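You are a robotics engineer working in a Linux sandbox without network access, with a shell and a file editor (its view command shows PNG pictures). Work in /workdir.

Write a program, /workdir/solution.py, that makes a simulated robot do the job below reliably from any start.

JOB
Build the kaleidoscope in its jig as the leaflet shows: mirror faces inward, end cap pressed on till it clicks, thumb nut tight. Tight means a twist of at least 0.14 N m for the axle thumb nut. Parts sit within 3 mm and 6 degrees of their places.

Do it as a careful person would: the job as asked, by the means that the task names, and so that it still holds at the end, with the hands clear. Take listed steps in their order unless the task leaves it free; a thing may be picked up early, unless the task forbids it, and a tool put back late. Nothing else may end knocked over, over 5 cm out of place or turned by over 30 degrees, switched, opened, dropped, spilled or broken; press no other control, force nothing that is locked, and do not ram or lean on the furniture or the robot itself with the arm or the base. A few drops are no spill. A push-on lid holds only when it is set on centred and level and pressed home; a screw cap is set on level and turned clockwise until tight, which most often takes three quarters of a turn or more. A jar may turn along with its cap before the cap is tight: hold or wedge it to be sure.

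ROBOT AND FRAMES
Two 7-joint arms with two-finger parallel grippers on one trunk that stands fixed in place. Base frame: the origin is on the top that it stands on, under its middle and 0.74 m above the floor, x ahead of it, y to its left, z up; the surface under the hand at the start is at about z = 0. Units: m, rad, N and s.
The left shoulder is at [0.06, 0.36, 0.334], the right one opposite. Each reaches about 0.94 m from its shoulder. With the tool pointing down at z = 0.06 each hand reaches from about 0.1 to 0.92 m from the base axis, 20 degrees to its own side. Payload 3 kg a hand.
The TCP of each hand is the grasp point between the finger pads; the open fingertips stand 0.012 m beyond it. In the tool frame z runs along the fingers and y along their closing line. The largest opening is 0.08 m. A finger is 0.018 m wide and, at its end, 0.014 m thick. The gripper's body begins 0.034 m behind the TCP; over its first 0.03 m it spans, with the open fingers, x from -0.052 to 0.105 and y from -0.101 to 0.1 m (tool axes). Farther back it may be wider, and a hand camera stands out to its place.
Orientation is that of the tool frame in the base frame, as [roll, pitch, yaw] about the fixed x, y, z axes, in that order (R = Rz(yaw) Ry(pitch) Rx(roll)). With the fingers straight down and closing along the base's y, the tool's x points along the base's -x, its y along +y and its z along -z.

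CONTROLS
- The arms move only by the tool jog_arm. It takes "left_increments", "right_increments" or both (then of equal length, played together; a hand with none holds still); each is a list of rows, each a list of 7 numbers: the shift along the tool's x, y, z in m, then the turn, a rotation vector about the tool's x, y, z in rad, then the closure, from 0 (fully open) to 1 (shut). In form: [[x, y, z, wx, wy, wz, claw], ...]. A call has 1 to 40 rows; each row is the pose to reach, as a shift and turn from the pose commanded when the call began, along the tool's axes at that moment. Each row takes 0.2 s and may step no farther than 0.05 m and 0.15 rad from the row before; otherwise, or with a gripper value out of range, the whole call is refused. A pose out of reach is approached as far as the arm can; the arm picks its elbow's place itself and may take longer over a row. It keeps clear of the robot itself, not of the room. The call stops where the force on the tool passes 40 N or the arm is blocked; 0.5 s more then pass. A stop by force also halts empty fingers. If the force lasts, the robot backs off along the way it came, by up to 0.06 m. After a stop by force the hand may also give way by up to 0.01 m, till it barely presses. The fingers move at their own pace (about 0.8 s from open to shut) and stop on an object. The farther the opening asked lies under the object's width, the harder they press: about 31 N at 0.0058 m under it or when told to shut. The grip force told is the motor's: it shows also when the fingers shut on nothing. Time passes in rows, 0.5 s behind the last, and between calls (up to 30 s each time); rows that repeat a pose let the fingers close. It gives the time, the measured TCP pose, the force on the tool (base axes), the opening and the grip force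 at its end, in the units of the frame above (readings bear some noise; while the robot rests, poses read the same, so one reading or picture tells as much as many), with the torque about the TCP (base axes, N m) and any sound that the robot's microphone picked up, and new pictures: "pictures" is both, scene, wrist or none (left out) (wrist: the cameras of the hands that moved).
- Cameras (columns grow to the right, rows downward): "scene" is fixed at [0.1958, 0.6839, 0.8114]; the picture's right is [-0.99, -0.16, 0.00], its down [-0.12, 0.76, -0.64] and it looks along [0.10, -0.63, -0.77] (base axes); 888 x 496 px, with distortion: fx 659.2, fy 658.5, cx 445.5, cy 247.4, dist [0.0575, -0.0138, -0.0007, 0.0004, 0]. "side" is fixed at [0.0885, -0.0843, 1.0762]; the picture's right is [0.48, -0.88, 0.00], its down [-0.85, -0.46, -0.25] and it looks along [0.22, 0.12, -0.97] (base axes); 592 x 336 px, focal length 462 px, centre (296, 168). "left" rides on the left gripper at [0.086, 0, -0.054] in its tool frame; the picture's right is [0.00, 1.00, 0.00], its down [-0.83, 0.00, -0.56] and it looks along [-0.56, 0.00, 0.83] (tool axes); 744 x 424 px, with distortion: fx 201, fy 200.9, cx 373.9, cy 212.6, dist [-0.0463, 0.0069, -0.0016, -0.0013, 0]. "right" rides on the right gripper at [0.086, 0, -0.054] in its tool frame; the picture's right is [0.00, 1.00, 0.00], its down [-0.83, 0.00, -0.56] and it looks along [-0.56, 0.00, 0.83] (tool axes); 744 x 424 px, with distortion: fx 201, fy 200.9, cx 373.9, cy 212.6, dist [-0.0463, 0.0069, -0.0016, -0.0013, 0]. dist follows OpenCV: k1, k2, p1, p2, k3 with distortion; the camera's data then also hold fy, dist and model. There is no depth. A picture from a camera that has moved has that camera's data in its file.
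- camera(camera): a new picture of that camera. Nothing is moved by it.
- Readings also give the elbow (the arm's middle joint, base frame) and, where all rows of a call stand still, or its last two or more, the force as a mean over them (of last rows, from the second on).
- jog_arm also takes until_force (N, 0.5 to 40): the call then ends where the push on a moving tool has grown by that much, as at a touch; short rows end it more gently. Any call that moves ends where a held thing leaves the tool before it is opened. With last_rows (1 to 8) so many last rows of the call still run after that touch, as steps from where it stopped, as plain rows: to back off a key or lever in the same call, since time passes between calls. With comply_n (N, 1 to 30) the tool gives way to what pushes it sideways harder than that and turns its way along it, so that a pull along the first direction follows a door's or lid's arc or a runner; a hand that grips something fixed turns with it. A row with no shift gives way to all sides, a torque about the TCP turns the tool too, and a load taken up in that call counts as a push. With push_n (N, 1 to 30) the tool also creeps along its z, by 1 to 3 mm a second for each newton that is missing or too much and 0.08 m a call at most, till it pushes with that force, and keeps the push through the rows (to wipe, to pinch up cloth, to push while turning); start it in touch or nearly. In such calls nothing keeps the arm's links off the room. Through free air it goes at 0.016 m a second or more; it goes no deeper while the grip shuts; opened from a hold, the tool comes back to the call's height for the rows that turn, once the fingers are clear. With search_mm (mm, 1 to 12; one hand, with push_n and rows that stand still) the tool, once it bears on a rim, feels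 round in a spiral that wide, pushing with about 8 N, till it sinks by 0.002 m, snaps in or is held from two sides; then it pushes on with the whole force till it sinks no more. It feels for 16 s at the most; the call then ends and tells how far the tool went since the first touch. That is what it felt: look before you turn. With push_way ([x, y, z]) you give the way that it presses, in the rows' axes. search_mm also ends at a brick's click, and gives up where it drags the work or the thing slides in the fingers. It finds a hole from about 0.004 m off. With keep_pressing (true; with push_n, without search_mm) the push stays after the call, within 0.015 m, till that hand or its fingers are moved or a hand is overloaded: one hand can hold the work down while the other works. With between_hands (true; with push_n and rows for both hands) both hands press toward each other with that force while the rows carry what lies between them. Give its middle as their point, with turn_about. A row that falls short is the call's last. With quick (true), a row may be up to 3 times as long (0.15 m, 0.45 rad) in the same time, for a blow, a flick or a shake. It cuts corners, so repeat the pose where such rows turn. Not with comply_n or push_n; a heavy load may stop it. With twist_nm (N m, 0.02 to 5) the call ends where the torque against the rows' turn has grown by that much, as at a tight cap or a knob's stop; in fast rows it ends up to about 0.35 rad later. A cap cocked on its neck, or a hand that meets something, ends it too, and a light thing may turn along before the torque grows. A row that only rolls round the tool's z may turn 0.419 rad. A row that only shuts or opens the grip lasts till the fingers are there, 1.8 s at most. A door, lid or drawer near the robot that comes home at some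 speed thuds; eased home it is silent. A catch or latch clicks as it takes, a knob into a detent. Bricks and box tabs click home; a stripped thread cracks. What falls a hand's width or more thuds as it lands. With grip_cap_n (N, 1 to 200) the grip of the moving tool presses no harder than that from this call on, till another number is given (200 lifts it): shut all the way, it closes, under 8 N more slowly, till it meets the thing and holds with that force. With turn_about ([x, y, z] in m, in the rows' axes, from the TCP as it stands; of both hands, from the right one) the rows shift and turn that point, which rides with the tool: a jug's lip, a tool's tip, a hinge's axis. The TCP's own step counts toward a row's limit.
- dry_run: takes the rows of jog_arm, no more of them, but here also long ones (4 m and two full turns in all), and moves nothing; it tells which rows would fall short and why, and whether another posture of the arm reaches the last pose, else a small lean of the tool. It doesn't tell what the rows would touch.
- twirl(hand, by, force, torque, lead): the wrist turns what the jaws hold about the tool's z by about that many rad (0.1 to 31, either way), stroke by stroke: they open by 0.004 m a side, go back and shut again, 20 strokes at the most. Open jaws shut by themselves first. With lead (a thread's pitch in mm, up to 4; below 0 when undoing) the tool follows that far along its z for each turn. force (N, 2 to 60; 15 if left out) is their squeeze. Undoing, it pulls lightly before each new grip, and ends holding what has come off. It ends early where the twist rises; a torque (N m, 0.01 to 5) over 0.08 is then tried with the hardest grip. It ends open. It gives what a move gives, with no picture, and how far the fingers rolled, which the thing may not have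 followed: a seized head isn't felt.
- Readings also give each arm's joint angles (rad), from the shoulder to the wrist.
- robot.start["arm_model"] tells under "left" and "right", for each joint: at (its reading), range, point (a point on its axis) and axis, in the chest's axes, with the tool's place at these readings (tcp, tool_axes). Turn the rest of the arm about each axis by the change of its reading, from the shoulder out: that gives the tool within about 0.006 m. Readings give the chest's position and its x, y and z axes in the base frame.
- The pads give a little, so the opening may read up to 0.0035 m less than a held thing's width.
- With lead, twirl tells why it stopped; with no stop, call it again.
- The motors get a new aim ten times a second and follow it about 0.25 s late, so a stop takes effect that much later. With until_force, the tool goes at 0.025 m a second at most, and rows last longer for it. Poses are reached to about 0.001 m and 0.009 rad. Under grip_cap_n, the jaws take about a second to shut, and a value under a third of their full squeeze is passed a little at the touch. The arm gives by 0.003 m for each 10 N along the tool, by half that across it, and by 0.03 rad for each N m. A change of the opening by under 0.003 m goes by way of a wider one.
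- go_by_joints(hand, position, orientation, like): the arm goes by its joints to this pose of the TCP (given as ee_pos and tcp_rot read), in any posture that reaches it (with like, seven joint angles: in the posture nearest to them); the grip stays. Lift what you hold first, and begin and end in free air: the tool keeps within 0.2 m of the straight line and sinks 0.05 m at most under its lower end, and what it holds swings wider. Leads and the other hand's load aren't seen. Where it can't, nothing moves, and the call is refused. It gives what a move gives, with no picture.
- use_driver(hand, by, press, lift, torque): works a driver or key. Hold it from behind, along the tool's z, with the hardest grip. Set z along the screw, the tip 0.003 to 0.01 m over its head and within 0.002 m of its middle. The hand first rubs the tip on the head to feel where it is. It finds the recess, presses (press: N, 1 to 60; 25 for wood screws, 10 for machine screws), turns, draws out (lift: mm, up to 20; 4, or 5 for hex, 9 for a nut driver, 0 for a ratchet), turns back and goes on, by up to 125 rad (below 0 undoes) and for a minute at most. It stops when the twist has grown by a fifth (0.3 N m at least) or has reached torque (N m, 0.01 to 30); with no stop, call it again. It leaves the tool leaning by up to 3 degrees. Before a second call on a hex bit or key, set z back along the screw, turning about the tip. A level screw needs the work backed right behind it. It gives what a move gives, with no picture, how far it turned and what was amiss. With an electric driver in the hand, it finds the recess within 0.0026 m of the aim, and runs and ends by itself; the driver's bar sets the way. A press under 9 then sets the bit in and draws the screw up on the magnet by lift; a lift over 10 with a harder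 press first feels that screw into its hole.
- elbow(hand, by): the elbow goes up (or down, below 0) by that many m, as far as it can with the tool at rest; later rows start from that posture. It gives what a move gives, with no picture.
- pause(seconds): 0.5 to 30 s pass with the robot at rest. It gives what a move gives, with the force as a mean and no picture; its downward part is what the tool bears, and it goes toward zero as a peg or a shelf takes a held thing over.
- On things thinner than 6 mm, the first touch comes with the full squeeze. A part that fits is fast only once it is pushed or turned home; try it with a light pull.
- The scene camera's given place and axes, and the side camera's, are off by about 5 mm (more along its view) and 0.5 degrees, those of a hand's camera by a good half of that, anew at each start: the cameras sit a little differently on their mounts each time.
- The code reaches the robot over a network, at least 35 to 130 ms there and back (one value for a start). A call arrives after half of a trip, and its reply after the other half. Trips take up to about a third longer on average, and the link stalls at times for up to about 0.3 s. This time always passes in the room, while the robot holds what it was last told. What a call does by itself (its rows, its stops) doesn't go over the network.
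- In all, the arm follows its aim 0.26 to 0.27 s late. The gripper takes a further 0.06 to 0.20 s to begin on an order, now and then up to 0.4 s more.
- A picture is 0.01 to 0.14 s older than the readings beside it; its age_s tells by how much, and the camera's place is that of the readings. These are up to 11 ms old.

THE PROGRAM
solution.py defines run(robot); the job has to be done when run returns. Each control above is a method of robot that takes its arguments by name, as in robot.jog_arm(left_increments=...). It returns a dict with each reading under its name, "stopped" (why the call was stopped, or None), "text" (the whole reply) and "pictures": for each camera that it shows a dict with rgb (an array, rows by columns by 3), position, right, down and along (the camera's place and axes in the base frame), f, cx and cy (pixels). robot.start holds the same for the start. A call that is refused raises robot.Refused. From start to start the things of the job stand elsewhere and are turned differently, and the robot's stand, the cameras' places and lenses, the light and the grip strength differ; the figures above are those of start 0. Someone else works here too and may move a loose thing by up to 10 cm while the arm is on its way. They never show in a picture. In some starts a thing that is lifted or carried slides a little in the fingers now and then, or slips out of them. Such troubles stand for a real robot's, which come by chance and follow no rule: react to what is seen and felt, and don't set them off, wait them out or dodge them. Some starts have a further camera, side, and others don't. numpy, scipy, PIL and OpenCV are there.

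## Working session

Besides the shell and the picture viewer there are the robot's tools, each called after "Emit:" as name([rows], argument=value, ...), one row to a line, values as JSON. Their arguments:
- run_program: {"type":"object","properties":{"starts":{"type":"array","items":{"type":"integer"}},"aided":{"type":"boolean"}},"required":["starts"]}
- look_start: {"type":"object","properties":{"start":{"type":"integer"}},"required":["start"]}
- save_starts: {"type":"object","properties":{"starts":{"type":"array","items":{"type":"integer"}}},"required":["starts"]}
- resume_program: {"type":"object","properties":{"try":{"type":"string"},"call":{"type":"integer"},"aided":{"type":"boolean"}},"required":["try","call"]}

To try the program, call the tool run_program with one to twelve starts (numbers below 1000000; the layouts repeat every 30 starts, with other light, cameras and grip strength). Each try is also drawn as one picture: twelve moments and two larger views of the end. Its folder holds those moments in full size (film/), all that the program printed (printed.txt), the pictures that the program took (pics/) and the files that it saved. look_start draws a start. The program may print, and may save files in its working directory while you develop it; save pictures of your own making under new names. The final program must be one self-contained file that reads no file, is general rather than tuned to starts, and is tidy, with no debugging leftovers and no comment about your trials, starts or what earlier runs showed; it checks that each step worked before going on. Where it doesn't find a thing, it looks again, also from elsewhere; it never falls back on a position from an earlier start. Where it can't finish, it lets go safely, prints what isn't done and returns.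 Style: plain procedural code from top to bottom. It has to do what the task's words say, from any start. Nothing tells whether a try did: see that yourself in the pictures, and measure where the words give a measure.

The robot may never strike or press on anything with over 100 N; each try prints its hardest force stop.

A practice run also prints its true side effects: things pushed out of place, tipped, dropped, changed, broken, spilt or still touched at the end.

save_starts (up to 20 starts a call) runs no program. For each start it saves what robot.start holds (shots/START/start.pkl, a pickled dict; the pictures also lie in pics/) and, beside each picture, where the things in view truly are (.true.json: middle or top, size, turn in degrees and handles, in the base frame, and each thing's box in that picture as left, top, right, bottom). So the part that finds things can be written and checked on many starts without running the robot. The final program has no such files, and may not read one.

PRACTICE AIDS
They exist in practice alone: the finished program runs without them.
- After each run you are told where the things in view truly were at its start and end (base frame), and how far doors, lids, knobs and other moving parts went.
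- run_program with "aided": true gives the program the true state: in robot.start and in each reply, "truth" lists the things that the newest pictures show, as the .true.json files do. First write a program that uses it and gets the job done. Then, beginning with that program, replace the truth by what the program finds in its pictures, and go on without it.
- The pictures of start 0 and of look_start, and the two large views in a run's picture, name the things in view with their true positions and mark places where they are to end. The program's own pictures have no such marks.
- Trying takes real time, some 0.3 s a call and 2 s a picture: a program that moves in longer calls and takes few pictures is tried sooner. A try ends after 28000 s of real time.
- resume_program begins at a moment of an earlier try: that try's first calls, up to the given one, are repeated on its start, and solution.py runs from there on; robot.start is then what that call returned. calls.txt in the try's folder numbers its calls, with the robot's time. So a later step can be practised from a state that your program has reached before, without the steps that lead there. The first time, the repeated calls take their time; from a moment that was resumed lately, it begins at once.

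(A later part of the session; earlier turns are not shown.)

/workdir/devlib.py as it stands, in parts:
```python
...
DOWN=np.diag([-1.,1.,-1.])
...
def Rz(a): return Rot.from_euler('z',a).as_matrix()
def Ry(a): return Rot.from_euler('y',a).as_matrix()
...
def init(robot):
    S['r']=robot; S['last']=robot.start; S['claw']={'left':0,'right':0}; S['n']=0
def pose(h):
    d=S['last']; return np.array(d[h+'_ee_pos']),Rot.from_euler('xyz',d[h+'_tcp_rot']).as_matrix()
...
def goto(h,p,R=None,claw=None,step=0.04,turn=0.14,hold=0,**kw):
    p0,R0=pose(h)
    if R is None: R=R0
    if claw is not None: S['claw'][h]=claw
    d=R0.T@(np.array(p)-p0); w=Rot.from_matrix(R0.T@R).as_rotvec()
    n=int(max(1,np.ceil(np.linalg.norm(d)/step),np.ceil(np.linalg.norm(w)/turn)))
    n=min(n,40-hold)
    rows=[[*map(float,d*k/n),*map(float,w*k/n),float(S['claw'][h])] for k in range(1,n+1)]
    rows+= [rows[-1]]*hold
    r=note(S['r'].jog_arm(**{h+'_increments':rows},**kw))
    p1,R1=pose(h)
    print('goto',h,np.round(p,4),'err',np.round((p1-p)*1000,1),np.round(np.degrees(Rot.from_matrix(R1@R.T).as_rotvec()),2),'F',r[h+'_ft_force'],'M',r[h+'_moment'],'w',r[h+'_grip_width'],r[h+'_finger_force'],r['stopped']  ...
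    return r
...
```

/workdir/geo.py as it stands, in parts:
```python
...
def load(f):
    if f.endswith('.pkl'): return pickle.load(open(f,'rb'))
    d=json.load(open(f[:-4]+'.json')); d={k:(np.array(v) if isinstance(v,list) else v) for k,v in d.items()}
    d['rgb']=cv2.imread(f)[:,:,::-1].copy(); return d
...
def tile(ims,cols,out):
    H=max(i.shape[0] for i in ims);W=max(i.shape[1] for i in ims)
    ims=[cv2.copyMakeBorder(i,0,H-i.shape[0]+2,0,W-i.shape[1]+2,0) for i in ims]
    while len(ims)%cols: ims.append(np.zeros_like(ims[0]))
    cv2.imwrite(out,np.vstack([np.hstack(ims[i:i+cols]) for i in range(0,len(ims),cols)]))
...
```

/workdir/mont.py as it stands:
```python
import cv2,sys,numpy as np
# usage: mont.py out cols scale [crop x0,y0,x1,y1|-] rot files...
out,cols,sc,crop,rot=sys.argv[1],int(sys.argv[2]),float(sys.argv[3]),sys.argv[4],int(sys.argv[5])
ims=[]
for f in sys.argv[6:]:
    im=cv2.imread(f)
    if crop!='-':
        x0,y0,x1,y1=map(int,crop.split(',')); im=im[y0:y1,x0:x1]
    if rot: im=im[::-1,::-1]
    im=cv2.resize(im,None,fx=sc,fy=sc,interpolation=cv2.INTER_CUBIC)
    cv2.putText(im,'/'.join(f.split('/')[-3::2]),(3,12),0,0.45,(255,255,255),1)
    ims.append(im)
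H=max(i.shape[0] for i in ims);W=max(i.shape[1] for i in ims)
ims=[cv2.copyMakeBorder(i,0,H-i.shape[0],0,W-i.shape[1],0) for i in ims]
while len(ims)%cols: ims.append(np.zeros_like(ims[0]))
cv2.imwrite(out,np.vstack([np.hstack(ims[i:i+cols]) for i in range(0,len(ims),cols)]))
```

```bash
cd /workdir && python - <<'E'
from geo import *
ims=[]
for f in ['runs/005_start0/p%03d.pkl'%i for i in (4,7,8,9,10,11)]:
    p=load(f); ims.append(p['rgb'][:,:,::-1].copy()); print(f,p['position'],p['along'])
tile(ims,2,'v/a.png')
ims=[]
for f in ['runs/008_start0/p%03d.pkl'%i for i in (1,3,8,13,15,17)]:
    p=load(f); ims.append(p['rgb'][:,:,::-1].copy()); print(f,p['position'],p['along'])
tile(ims,2,'v/b.png')
E
```

```text
runs/005_start0/p004.pkl [0.3127 0.0694 0.2991] [ 2.000e-04 -5.634e-01 -8.263e-01]
runs/005_start0/p007.pkl [0.1745 0.0708 0.2152] [ 0.5616  0.0031 -0.8274]
runs/005_start0/p008.pkl [0.1725 0.0719 0.1845] [ 0.5619  0.0038 -0.8272]
runs/005_start0/p009.pkl [ 0.3197 -0.1806  0.1022] [ 0.5633 -0.0059 -0.8263]
runs/005_start0/p010.pkl [ 0.393  -0.1812  0.1058] [ 0.5664  0.0062 -0.8241]
runs/005_start0/p011.pkl [ 0.3037 -0.181   0.0816] [ 0.8116  0.0058 -0.5842]
runs/008_start0/p001.pkl [0.2973 0.1456 0.3047] [ 0.2768 -0.4901 -0.8265]
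runs/008_start0/p003.pkl [ 0.2964 -0.0043  0.3041] [ 0.282   0.4862 -0.827 ]
runs/008_start0/p008.pkl [0.3049 0.0716 0.186 ] [ 0.001  -0.5616 -0.8274]
runs/008_start0/p013.pkl [ 0.3431 -0.0287  0.2119] [-0.0015  0.9851 -0.1717]
runs/008_start0/p015.pkl [ 0.4193 -0.1133  0.2579] [-0.0033  1.      0.0027]
runs/008_start0/p017.pkl [0.334  0.1402 0.3441] [ 0.5592  0.0029 -0.829 ]
```

View /workdir/v/a.png

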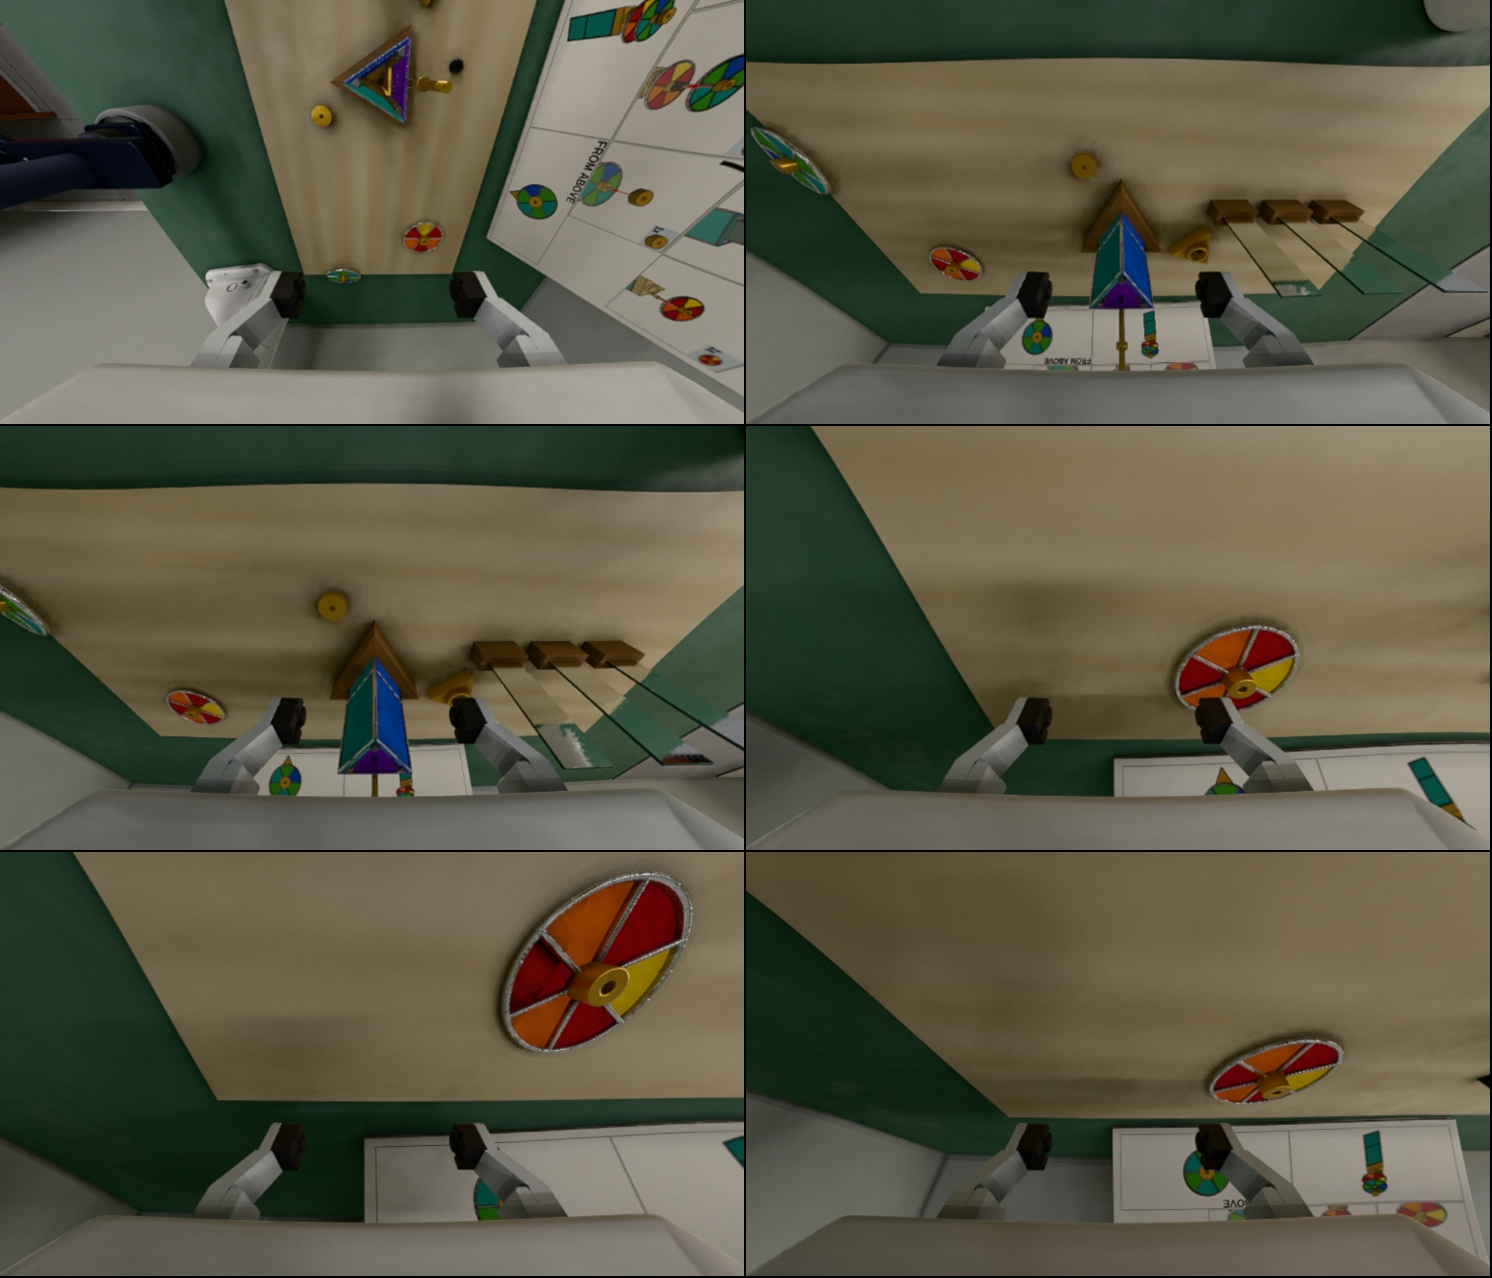

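View /workdir/v/b.png

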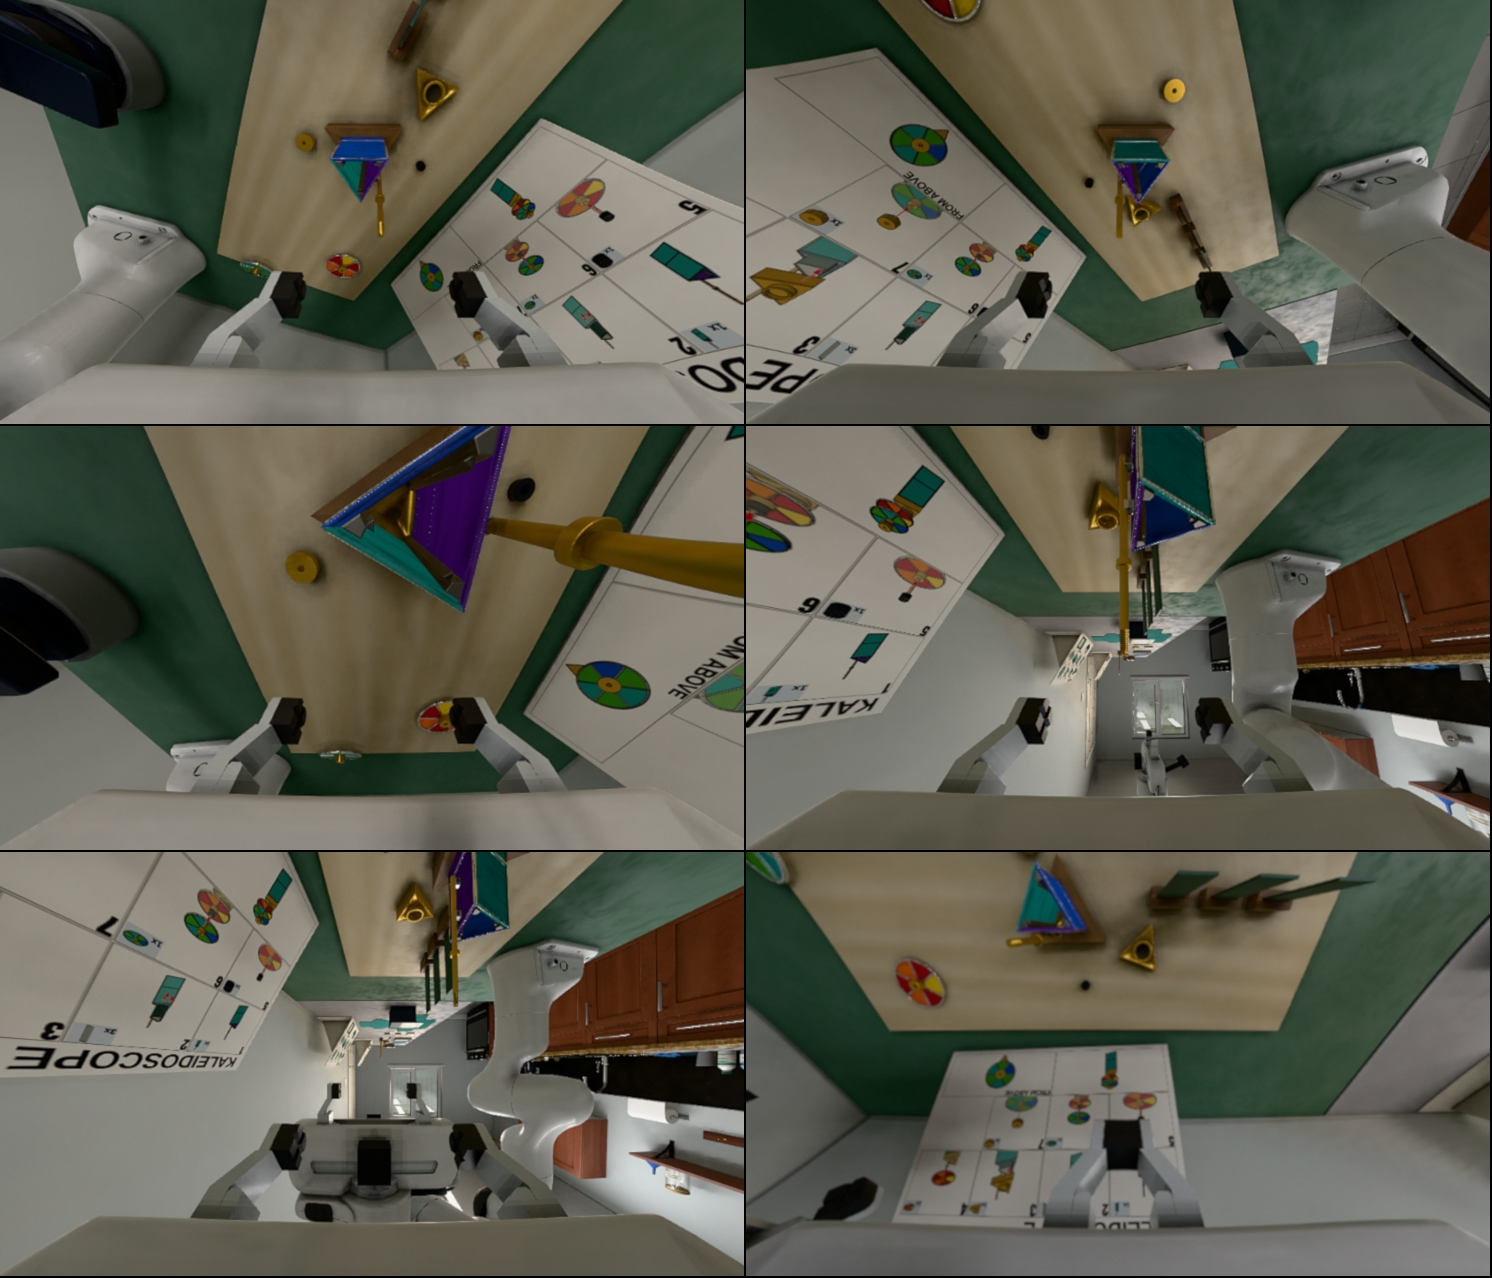

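```bash
cd /workdir && cat runs/009_start0/printed.txt | head -70; cat runs/009_start0/calls.txt | head -5
```

```text
[420. -50. 280.] [421.5 -51.2 279.7] e [ 1.5 -1.2 -0.3] [0. 0. 0.] [0.4 0.  0.4] [0.4 0.  0.4]
[420.09 -46.4  277.15] [421.  -47.9 277.1] e [ 0.9 -1.5 -0.1] [0. 0. 0.] [0.4 0.  0.4] [0.4 0.  0.4]
[423.59 -51.51 279.39] [424.2 -52.5 279.4] e [ 0.6 -1.   0. ] [0. 0. 0.] [0.4 0.  0.4] [0.4 0.  0.4]
[422.62 -50.73 280.4 ] [423.  -51.6 280.3] e [ 0.4 -0.9 -0.1] [0. 0. 0.] [0.4 0.  0.4] [0.4 0.  0.4]
[416.22 -47.97 280.31] [416.6 -47.9 280.3] e [ 0.4  0.1 -0. ] [0. 0. 0.] [0.4 0.  0.4] [0.4 0.  0.4]
[418.64 -47.69 278.43] [418.7 -47.4 278.2] e [ 0.1  0.3 -0.2] [0. 0. 0.] [0.4 0.  0.4] [0.4 0.  0.4]
[419.63 -52.93 279.22] [419.4 -52.6 279.2] e [-0.2  0.3 -0. ] [0. 0. 0.] [0.4 0.  0.4] [0.4 0.  0.4]
[417.63 -51.9  282.  ] [418.1 -52.1 281.1] e [ 0.5 -0.2 -0.9] [0. 0. 0.] [0.4 0.  0.4] [0.4 0.  0.4]
[418.24 -50.12 283.85] [418.3 -50.6 283.5] e [ 0.1 -0.5 -0.3] [0. 0. 0.] [0.4 0.  0.4] [0.4 0.  0.4]
[423.69 -48.2  280.33] [423.3 -48.1 280.4] e [-0.4  0.1  0.1] [0. 0. 0.] [0.4 0.  0.4] [0.4 0.  0.4]
[418.22 -52.71 283.76] [418.  -52.2 282.9] e [-0.2  0.5 -0.9] [0. 0. 0.] [0.4 0.  0.4] [0.4 0.  0.4]
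[420.13 -53.07 280.99] [420.4 -53.1 280.9] e [ 0.3 -0.  -0.1] [0. 0. 0.] [0.4 0.  0.4] [0.4 0.  0.4]
[422.21 -49.1  283.34] [422.4 -49.  282.8] e [ 0.2  0.1 -0.5] [0. 0. 0.] [0.4 0.  0.4] [0.4 0.  0.4]
[416.32 -49.77 279.67] [416.2 -49.2 280.4] e [-0.1  0.6  0.7] [0. 0. 0.] [0.4 0.  0.4] [0.4 0.  0.4]
[416.5  -48.87 282.82] [416.1 -48.2 283.2] e [-0.4  0.7  0.4] [0. 0. 0.] [0.4 0.  0.4] [0.4 0.  0.4]
[420. -50. 280.] [419.3 -49.8 280.1] e [-0.7  0.2  0.1] [0. 0. 0.] [0.4 0.  0.4] [0.4 0.  0.4]
[420.1 -50.  280. ] [420.3 -49.6 280.1] e [0.2 0.4 0.1] [0. 0. 0.] [0.4 0.  0.4] [0.4 0.  0.4]
[420.2 -50.  280. ] [420.3 -49.6 280.1] e [0.1 0.4 0.1] [0. 0. 0.] [0.4 0.  0.4] [0.4 0.  0.4]
[420.3 -50.  280. ] [420.3 -49.6 280.1] e [0.  0.4 0.1] [0. 0. 0.] [0.4 0.  0.4] [0.4 0.  0.4]
[420.4 -50.  280. ] [420.3 -49.6 280.1] e [-0.1  0.4  0.1] [0. 0. 0.] [0.4 0.  0.4] [0.4 0.  0.4]
[420.5 -50.  280. ] [420.3 -49.6 280.1] e [-0.2  0.4  0.1] [0. 0. 0.] [0.4 0.  0.4] [0.4 0.  0.4]
[420.6 -50.  280. ] [420.3 -49.6 280.1] e [-0.3  0.4  0.1] [0. 0. 0.] [0.4 0.  0.4] [0.4 0.  0.4]
[420.7 -50.  280. ] [420.3 -49.6 280.1] e [-0.4  0.4  0.1] [0. 0. 0.] [0.4 0.  0.4] [0.4 0.  0.4]
[420.8 -50.  280. ] [420.3 -49.6 280.1] e [-0.5  0.4  0.1] [0. 0. 0.] [0.4 0.  0.4] [0.4 0.  0.4]
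[420.9 -50.  280. ] [420.3 -49.6 280.1] e [-0.6  0.4  0.1] [0. 0. 0.] [0.4 0.  0.4] [0.4 0.  0.4]
[420. -50. 280.] [420.2 -49.6 280.9] e [0.2 0.4 0.9] [ 3.7 -9.6 13.6] [ 1.6 -9.   8.6] [-2.1  0.6 -5. ]
[420. -50. 280.] [419.8 -49.7 280.5] e [-0.2  0.3  0.5] [ 0.4  0.4 10.1] [0.6 0.  8.6] [ 0.2 -0.4 -1.5]
[420. -50. 280.] [419.8 -49.6 280.6] e [-0.2  0.4  0.6] [-14.1  12.8   7.3] [-15.6  11.9   8.7] [-1.5 -0.8  1.4]
[420. -50. 280.] [419.5 -49.  280.2] e [-0.5  1.   0.2] [ 11.5 -12.3  12.1] [ 10.6 -12.    8.7] [-0.8  0.4 -3.4]
[420. -50. 280.] [419.6 -49.5 280.3] e [-0.4  0.5  0.3] [-12.3 -16.7  14.2] [ -8.5 -16.1  14.5] [3.9 0.7 0.3]
[420. -50. 280.] [420.  -49.7 280.3] e [0.  0.3 0.3] [14.5 15.1 -1.1] [19.6 10.   1.5] [ 5.1 -5.1  2.5]
[420. -50. 280.] [419.7 -49.5 280.3] e [-0.3  0.5  0.3] [ -9.  -19.7   5.8] [ -6.5 -19.    8.5] [2.5 0.7 2.7]
[420. -50. 280.] [420.  -49.6 280.3] e [0.  0.4 0.3] [ 8.8 13.4 -8.7] [ 5.6  9.  -8.6] [-3.2 -4.4  0.1]
[420. -50. 280.] [420.4 -49.6 279.6] e [ 0.4  0.4 -0.4] [-105.   287.6  694.7] [-101.4  288.9  692.7] [ 2.6  2.2 -2.5]
[417.72 -48.89 282.44] [417.7 -48.9 282.1] e [-0.  -0.  -0.3] [-105.   287.6  694.7] [-101.1  289.   690.7] [ 2.6  2.2 -4.5]
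[423.71 -52.8  279.86] [423.8 -52.8 279.6] e [ 0.1 -0.  -0.3] [-105.   287.6  694.7] [-101.1  289.   690.7] [ 2.6  2.2 -4.5]
[423.16 -50.62 280.72] [423.4 -50.8 280.7] e [ 0.2 -0.2 -0. ] [-105.   287.6  694.7] [-101.1  289.   690.7] [ 2.6  2.2 -4.5]
[416.2  -48.61 283.35] [415.6 -48.3 284.2] e [-0.6  0.3  0.8] [-105.   287.6  694.7] [-101.1  289.   690.7] [ 2.6  2.2 -4.5]
[422.61 -46.92 281.28] [422.5 -46.3 281.4] e [-0.1  0.6  0.1] [-105.   287.6  694.7] [-102.7  290.5  690.8] [ 0.6  3.1 -4.2]
[417.96 -47.85 277.69] [417.7 -48.  278.2] e [-0.3 -0.1  0.5] [-105.   287.6  694.7] [-101.1  289.   690.7] [ 2.6  2.2 -4.5]
[422.65 -53.5  282.6 ] [422.  -53.8 282.6] e [-0.7 -0.3 -0. ] [-105.   287.6  694.7] [-101.1  289.   690.7] [ 2.6  2.2 -4.5]
[417.32 -51.   278.53] [416.6 -51.1 278. ] e [-0.7 -0.1 -0.5] [-105.   287.6  694.7] [-101.1  289.   690.7] [ 2.6  2.2 -4.5]
[421.53 -52.57 279.17] [421.4 -52.8 279.2] e [-0.1 -0.2  0. ] [-105.   287.6  694.7] [-101.1  289.   690.7] [ 2.6  2.2 -4.5]
[416.05 -51.9  279.37] [415.6 -51.4 279. ] e [-0.4  0.5 -0.4] [-105.   287.6  694.7] [-101.1  289.   690.7] [ 2.6  2.2 -4.5]
[420. -50. 280.] [418.9 -50.4 279.9] e [-1.1 -0.4 -0.1] [-117.4  298.4  688.1] [-118.4  302.2  689. ] [-2.1  3.2  1. ]
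[420. -50. 280.] [419.2 -50.  280.1] e [-0.8  0.   0.1] [-93.9 290.5 693.6] [-97.4 287.1 692.4] [-2.3 -4.4 -0.6]
[420. -50. 280.] [419.2 -49.9 280.1] e [-0.8  0.1  0.1] [-91.  287.1 709.3] [-90.4 285.8 711.1] [ 1.2 -0.9  1.6]
[420. -50. 280.] [420.2 -49.8 280.1] e [0.2 0.2 0.1] [-108.6  291.9  681.8] [-103.2  290.2  682.2] [ 5.5  0.1 -0.4]
[420. -50. 280.] [420.  -50.1 280.1] e [ 0.  -0.1  0.1] [-88.2 271.2 687. ] [-90.5 268.8 684.3] [-1.6 -3.2 -2.3]
[420. -50. 280.] [420.2 -50.1 280.4] e [ 0.2 -0.1  0.4] [-126.2  283.9  702.1] [-125.9  284.4  697.2] [-0.5  0.  -4.8]
[420. -50. 280.] [420.  -50.3 280.2] e [ 0.  -0.3  0.2] [-101.8  270.8  689.8] [-104.6  271.4  692.6] [-2.4 -0.1  3.1]
[420. -50. 280.] [420.4 -50.5 280.1] e [ 0.4 -0.5  0.1] [-105.5  295.1  692.9] [-107.8  294.2  693.1] [-1.8 -1.6  0.5]
[420. -50. 280.] [420.  -49.5 280. ] e [0.  0.5 0. ] [-105.   287.6  694.7] [-104.   290.1  692.9] [-0.1  2.5 -1.9]
[420. -50. 278.] [419.8 -49.3 277.6] e [-0.2  0.7 -0.4] [-105.   287.6  694.7] [-104.9  289.8  693.1] [-0.9  1.9 -1.6]
[420. -50. 276.] [419.9 -49.5 276.9] e [-0.1  0.5  0.9] [-105.   287.6  694.7] [-104.   290.1  692.9] [-0.1  2.5 -1.9]
[420. -50. 274.] [419.8 -49.5 274. ] e [-0.2  0.5  0. ] [-105.   287.6  694.7] [-104.9  289.8  693.1] [-0.9  1.9 -1.6]
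[420. -50. 272.] [419.7 -49.6 272.1] e [-0.3  0.4  0.1] [-105.   287.6  694.7] [-104.   290.1  692.9] [-0.1  2.5 -1.9]
[420. -50. 270.] [419.9 -49.5 269.9] e [-0.1  0.5 -0.1] [-105.   287.6  694.7] [-104.   290.1  692.9] [-0.1  2.5 -1.9]
[420. -50. 268.] [418.9 -49.8 267.9] e [-1.1  0.2 -0.1] [-105.   287.6  694.7] [-104.   290.1  692.9] [-0.1  2.5 -1.9]
[420. -50. 266.] [420.1 -49.5 266. ] e [0.1 0.5 0. ] [-105.   287.6  694.7] [-104.   290.1  692.9] [-0.1  2.5 -1.9]
1 1.9 s jog_arm
2 3.1 s jog_arm
3 4.4 s jog_arm
4 5.6 s jog_arm
5 6.8 s jog_arm
```

View /workdir/runs/008_start0/film.png

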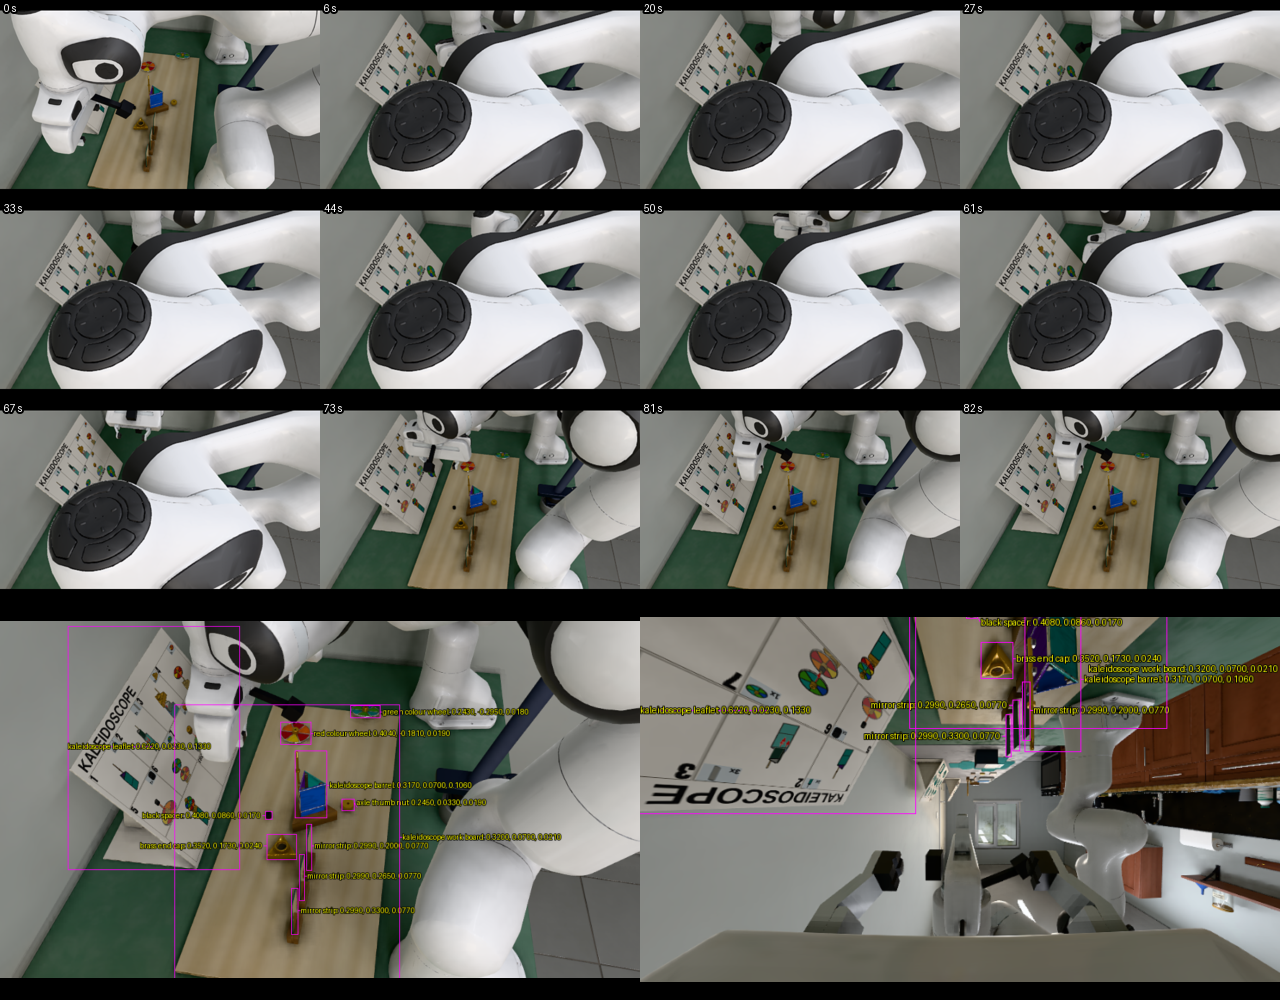

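```bash
cd /workdir && cat > solution.py <<'E'
import sys
sys.path.insert(0,'/workdir')
from devlib import *
def dry(robot,h,poses):
    p0,R0=pose(h)
    rows=[[*map(float,R0.T@(np.array(p)-p0)),*map(float,Rot.from_matrix(R0.T@R).as_rotvec()),0.] for p,R in poses]
    try: r=robot.dry_run(**{h+'_increments':rows})
    except robot.Refused as e: return 'REF '+str(e)
    return r['text'][:260].replace('\n',' ')
def run(robot):
    init(robot)
    r=robot.dry_run(right_increments=[[0,0,0.01,0,0,0,0]]); print(r)
    for h,o in (('right','left'),('left','right')):
        s=1 if h=='left' else -1
        goto(o,[0.35,-s*0.55,0.40],DOWN)
        goto(h,[0.42,s*0.1,0.35],DOWN)
        for bx,by in ((.32,.07),(.32,-.03),(.32,-.13),(.37,.02),(.37,-.13)):
            for name,psi,lean in (('A edge cam+x 35',180,35),('A edge cam-x 35',0,-35),('A edge cam+x 20',180,20),('A edge vert cam-x',0,0)):
                ps=np.radians(psi)*(-s)
                R=Rz(ps)@Ry(np.radians(lean))@DOWN
                Rm=Rz(ps/2)@DOWN
                z=R[:,2]
                t=dry(robot,h,[([0.42,s*0.1,0.35],Rm),([0.42,s*0.1,0.35],R),([bx+.0116,by,0.26],R),([bx+.0116,by,0.14],R),([bx+.0116,by,0.26],R),([bx-.021,by+.13,0.26],R),([bx-.021,by+.13,0.14],R),([bx-.021,by+.26,0.26],R),([bx-.021,by+.26,0.14],R)])
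                print(h,bx,by,name,np.round(z,2),t)
E
```

```text
(no output)
```

Emit:
run_program(starts=[0], aided=true)

```text
start 0: the program ran to its end; ended at 14 s after 45 calls; force stops 1, the hardest at 40 N; side effects: none; picture: runs/010_start0/film.png
truly, at the start (base frame, m): mirror strip middle [0.299, 0.2, 0.077], turned -90.0 degrees; mirror strip middle [0.299, 0.265, 0.077], turned -90.0 degrees; mirror strip middle [0.299, 0.33, 0.077], turned -90.0 degrees; red colour wheel middle [0.404, -0.181, 0.019], turned -122.0 degrees; green colour wheel middle [0.243, -0.295, 0.018], turned 57.0 degrees; black spacer middle [0.408, 0.086, 0.017], turned 41.0 degrees; brass end cap middle [0.352, 0.173, 0.024], turned -109.0 degrees; axle thumb nut middle [0.245, 0.033, 0.019], turned 123.0 degrees; kaleidoscope leaflet middle [0.622, 0.023, 0.133], turned -88.0 degrees; kaleidoscope barrel middle [0.317, 0.07, 0.106], turned -90.0 degrees; kaleidoscope work board middle [0.32, 0.07, 0.021], turned -90.0 degrees
truly, at the end (base frame, m): mirror strip middle [0.299, 0.2, 0.077], turned -90.0 degrees; mirror strip middle [0.299, 0.265, 0.077], turned -90.0 degrees; mirror strip middle [0.299, 0.33, 0.077], turned -90.0 degrees; red colour wheel middle [0.404, -0.181, 0.019], turned -122.0 degrees; green colour wheel middle [0.243, -0.295, 0.018], turned 57.0 degrees; black spacer middle [0.408, 0.086, 0.017], turned 41.0 degrees; brass end cap middle [0.352, 0.173, 0.024], turned -109.0 degrees; axle thumb nut middle [0.245, 0.033, 0.019], turned 123.0 degrees; kaleidoscope barrel middle [0.317, 0.07, 0.106], turned -90.0 degrees; kaleidoscope leaflet middle [0.622, 0.023, 0.133], turned -88.0 degrees; kaleidoscope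 work board middle [0.32, 0.07, 0.021], turned -90.0 degrees
 the robot's body; short by 0.118 m and 0.0 rad; another posture of the arm reaches the last pose)
left 0.32 0.07 A edge vert cam-x [ 0.  0. -1.] left hand would fall short: row 9 (row 9: the arm would meet the robot's body; short by 0.082 m and 0.0 rad; another posture of the arm reaches the last pose)
left 0.32 -0.03 A edge cam+x 35 [ 0.57  0.   -0.82] left hand would fall short: row 8, 9 (row 8: joint 4 at its end (1 is at the shoulder); short by 0.121 m and 0.0 rad; no clear posture reaches the last pose from here; it does with the tool turned by [0.209, 0.0, 0.157] rad about the base axes)
left 0.32 -0.03 A edge cam-x 35 [ 0.57  0.   -0.82] left hand would fall short: row 8, 9 (row 8: joint 4 at its end (1 is at the shoulder); short by 0.121 m and 0.0 rad; no clear posture reaches the last pose from here; it does with the tool turned by [-0.157, 0.192, -0.105] rad about the base axes)
left 0.32 -0.03 A edge cam+x 20 [ 0.34  0.   -0.94] left hand would fall short: row 8, 9 (row 8: joint 2, 4 at its end (1 is at the shoulder); short by 0.074 m and 0.0 rad; another posture of the arm reaches the last pose)
left 0.32 -0.03 A edge vert cam-x [ 0.  0. -1.] every row is in reach
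left 0.32 -0.13 A edge cam+x 35 [ 0.57  0.   -0.82] every row is in reach
left 0.32 -0.13 A edge cam-x 35 [ 0.57  0.   -0.82] every row is in reach
left 0.32 -0.13 A edge cam+x 20 [ 0.34  0.   -0.94] every row is in reach
left 0.32 -0.13 A edge vert cam-x [ 0.  0. -1.] every row is in reach
left 0.37 0.02 A edge cam+x 35 [ 0.57  0.   -0.82] left hand would fall short: row 8, 9 (row 8: joint 4, 7 at its end (1 is at the shoulder); short by 0.101 m and 0.0 rad; another posture of the arm reaches the last pose)
left 0.37 0.02 A edge cam-x 35 [ 0.57  0.   -0.82] left hand would fall short: row 9 (row 9: the arm would meet the robot's body; short by 0.017 m and 0.0 rad; another posture of the arm reaches the last pose)
left 0.37 0.02 A edge cam+x 20 [ 0.34  0.   -0.94] left hand would fall short: row 9 (row 9: joint 4, 7 at its end (1 is at the shoulder); short by 0.122 m and 0.0 rad; another posture of the arm reaches the last pose)
left 0.37 0.02 A edge vert cam-x [ 0.  0. -1.] every row is in reach
left 0.37 -0.13 A edge cam+x 35 [ 0.57  0.   -0.82] every row is in reach
left 0.37 -0.13 A edge cam-x 35 [ 0.57  0.   -0.82] every row is in reach
left 0.37 -0.13 A edge cam+x 20 [ 0.34  0.   -0.94] every row is in reach
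left 0.37 -0.13 A edge vert cam-x [ 0.  0. -1.] every row is in reach
```

```bash
cd /workdir && cut -c1-330 runs/010_start0/printed.txt | head -32
```

```text
{'stopped': None, 'text': 'every row is in reach', 'every row is in reach': '', 'truth': [{'name': 'mirror strip', 'centre': [0.299, 0.2, 0.077], 'size': [0.032, 0.002, 0.122], 'yaw': -90.0, 'tilt': 1, 'foot_top_z': [0.016, 0.138]}, {'name': 'mirror strip', 'centre': [0.299, 0.265, 0.077], 'size': [0.032, 0.002, 0.122], 'yaw': -
goto left [0.35 0.55 0.4 ] err [ 1.3 -1.4 -0.4] [-0.21 -0.11  0.03] F [-0.6, -0.6, -0.5] M [0.04, 0.04, 0.0] w 0.08 0.1  
goto right [ 0.42 -0.1   0.35] err [-0.5 -0.4 -1. ] [ 0.09 -0.17  0.03] F [0.6, 0.0, 0.3] M [-0.01, 0.01, -0.01] w 0.0804 0.1  
right 0.32 0.07 A edge cam+x 35 [ 0.57 -0.   -0.82] right hand would fall short: row 8, 9 (row 8: the arm would meet the other arm; short by 0.17 m and 0.0 rad; no clear posture reaches the last pose from here; it does with the tool turned by [0.0, 0.262, 0.0] rad about the base axes)
right 0.32 0.07 A edge cam-x 35 [ 0.57  0.   -0.82] right hand would fall short: row 8, 9 (row 8: the arm would meet the other arm; short by 0.167 m and 0.0 rad; no clear posture reaches the last pose from here; it does with the tool turned by [0.157, 0.192, 0.105] rad about the base axes)
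right 0.32 0.07 A edge cam+x 20 [ 0.34 -0.   -0.94] right hand would fall short: row 9 (row 9: the arm would meet the other arm; short by 0.08 m and 0.0 rad; another posture of the arm reaches the last pose)
right 0.32 0.07 A edge vert cam-x [ 0.  0. -1.] every row is in reach
right 0.32 -0.03 A edge cam+x 35 [ 0.57 -0.   -0.82] right hand would fall short: row 9 (row 9: the arm would meet the other arm; short by 0.054 m and 0.0 rad; no clear posture reaches the last pose from here; it does with the tool turned by [0.157, -0.192, 0.105] rad about the base axes)
right 0.32 -0.03 A edge cam-x 35 [ 0.57  0.   -0.82] right hand would fall short: row 9 (row 9: the arm would meet the other arm; short by 0.054 m and 0.0 rad; no clear posture reaches the last pose from here; it does with the tool turned by [-0.157, 0.192, -0.105] rad about the base axes)
right 0.32 -0.03 A edge cam+x 20 [ 0.34 -0.   -0.94] every row is in reach
right 0.32 -0.03 A edge vert cam-x [ 0.  0. -1.] every row is in reach
right 0.32 -0.13 A edge cam+x 35 [ 0.57 -0.   -0.82] every row is in reach
right 0.32 -0.13 A edge cam-x 35 [ 0.57  0.   -0.82] every row is in reach
right 0.32 -0.13 A edge cam+x 20 [ 0.34 -0.   -0.94] every row is in reach
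right 0.32 -0.13 A edge vert cam-x [ 0.  0. -1.] every row is in reach
right 0.37 0.02 A edge cam+x 35 [ 0.57 -0.   -0.82] every row is in reach
right 0.37 0.02 A edge cam-x 35 [ 0.57  0.   -0.82] every row is in reach
right 0.37 0.02 A edge cam+x 20 [ 0.34 -0.   -0.94] every row is in reach
right 0.37 0.02 A edge vert cam-x [ 0.  0. -1.] every row is in reach
right 0.37 -0.13 A edge cam+x 35 [ 0.57 -0.   -0.82] every row is in reach
right 0.37 -0.13 A edge cam-x 35 [ 0.57  0.   -0.82] every row is in reach
right 0.37 -0.13 A edge cam+x 20 [ 0.34 -0.   -0.94] every row is in reach
right 0.37 -0.13 A edge vert cam-x [ 0.  0. -1.] every row is in reach
goto right [ 0.35 -0.55  0.4 ] err [ 17.7 108.4 -11.4] [0.78 0.12 0.49] F [-0.2, 1.9, -1.0] M [-0.05, -0.03, 0.02] w 0.0804 0.1 stopped in row 11 (right hand): the force on the tool passed its limit at 40 N (the readings are from after the stop); the commanded pose is now the measured one 
goto left [0.42 0.1  0.35] err [-0.3  0.4 -1.3] [0.21 0.11 0.03] F [-0.2, 1.0, -0.5] M [0.0, 0.01, 0.02] w 0.08 0.0  
left 0.32 0.07 A edge cam+x 35 [ 0.57  0.   -0.82] left hand would fall short: row 6, 7, 8, 9 (row 6: the arm would meet the robot's body; short by 0.049 m and 0.0 rad; no clear posture reaches the last pose from here; it does with the tool turned by [-0.157, 0.192, -0.105] rad about the base axes)
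left 0.32 0.07 A edge cam-x 35 [ 0.57  0.   -0.82] left hand would fall short: row 6, 7, 8, 9 (row 6: joint 2, 4 at its end (1 is at the shoulder); short by 0.05 m and 0.0 rad; no clear posture reaches the last pose from here; it does with the tool turned by [-0.157, 0.192, -0.105] rad about the base axes)
left 0.32 0.07 A edge cam+x 20 [ 0.34  0.   -0.94] left hand would fall short: row 7, 8, 9 (row 7: the arm would meet the robot's body; short by 0.118 m and 0.0 rad; another posture of the arm reaches the last pose)
left 0.32 0.07 A edge vert cam-x [ 0.  0. -1.] left hand would fall short: row 9 (row 9: the arm would meet the robot's body; short by 0.082 m and 0.0 rad; another posture of the arm reaches the last pose)
left 0.32 -0.03 A edge cam+x 35 [ 0.57  0.   -0.82] left hand would fall short: row 8, 9 (row 8: joint 4 at its end (1 is at the shoulder); short by 0.121 m and 0.0 rad; no clear posture reaches the last pose from here; it does with the tool turned by [0.209, 0.0, 0.157] rad about the base axes)
left 0.32 -0.03 A edge cam-x 35 [ 0.57  0.   -0.82] left hand would fall short: row 8, 9 (row 8: joint 4 at its end (1 is at the shoulder); short by 0.121 m and 0.0 rad; no clear posture reaches the last pose from here; it does with the tool turned by [-0.157, 0.192, -0.105] rad about the base axes)
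left 0.32 -0.03 A edge cam+x 20 [ 0.34  0.   -0.94] left hand would fall short: row 8, 9 (row 8: joint 2, 4 at its end (1 is at the shoulder); short by 0.074 m and 0.0 rad; another posture of the arm reaches the last pose)
```

View /workdir/runs/010_start0/film.png

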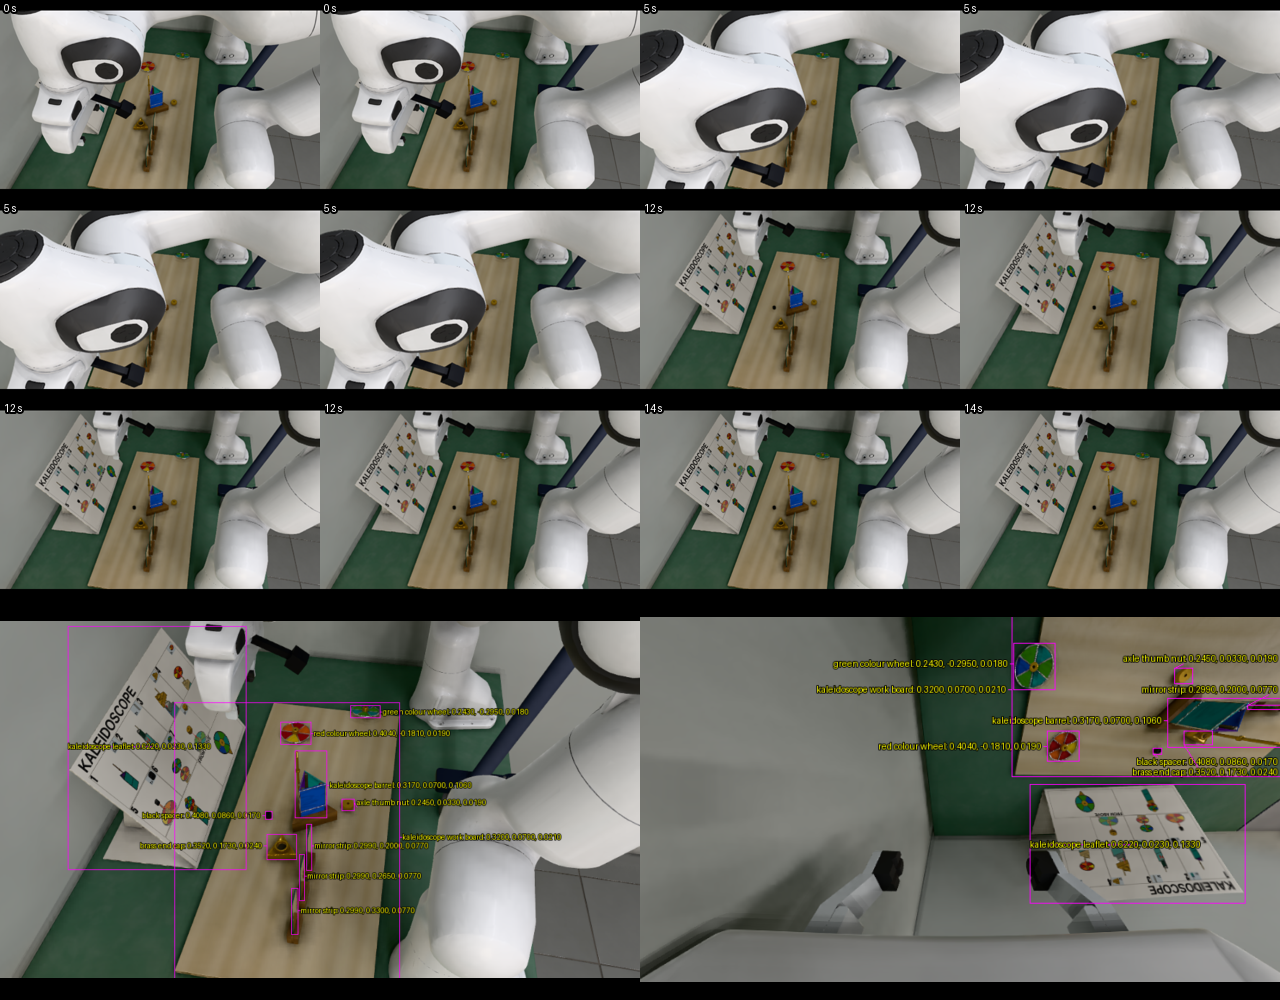

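```bash
cd /workdir && python mont.py v/a.png 4 0.55 - 0 $(for i in 0 1 2 3 4 5 6 7 8 9 10 11 12 13 14 15 16 17 18 19; do ls shots/$i/pics/*_right.png; done)
```

```text
(no output)
```

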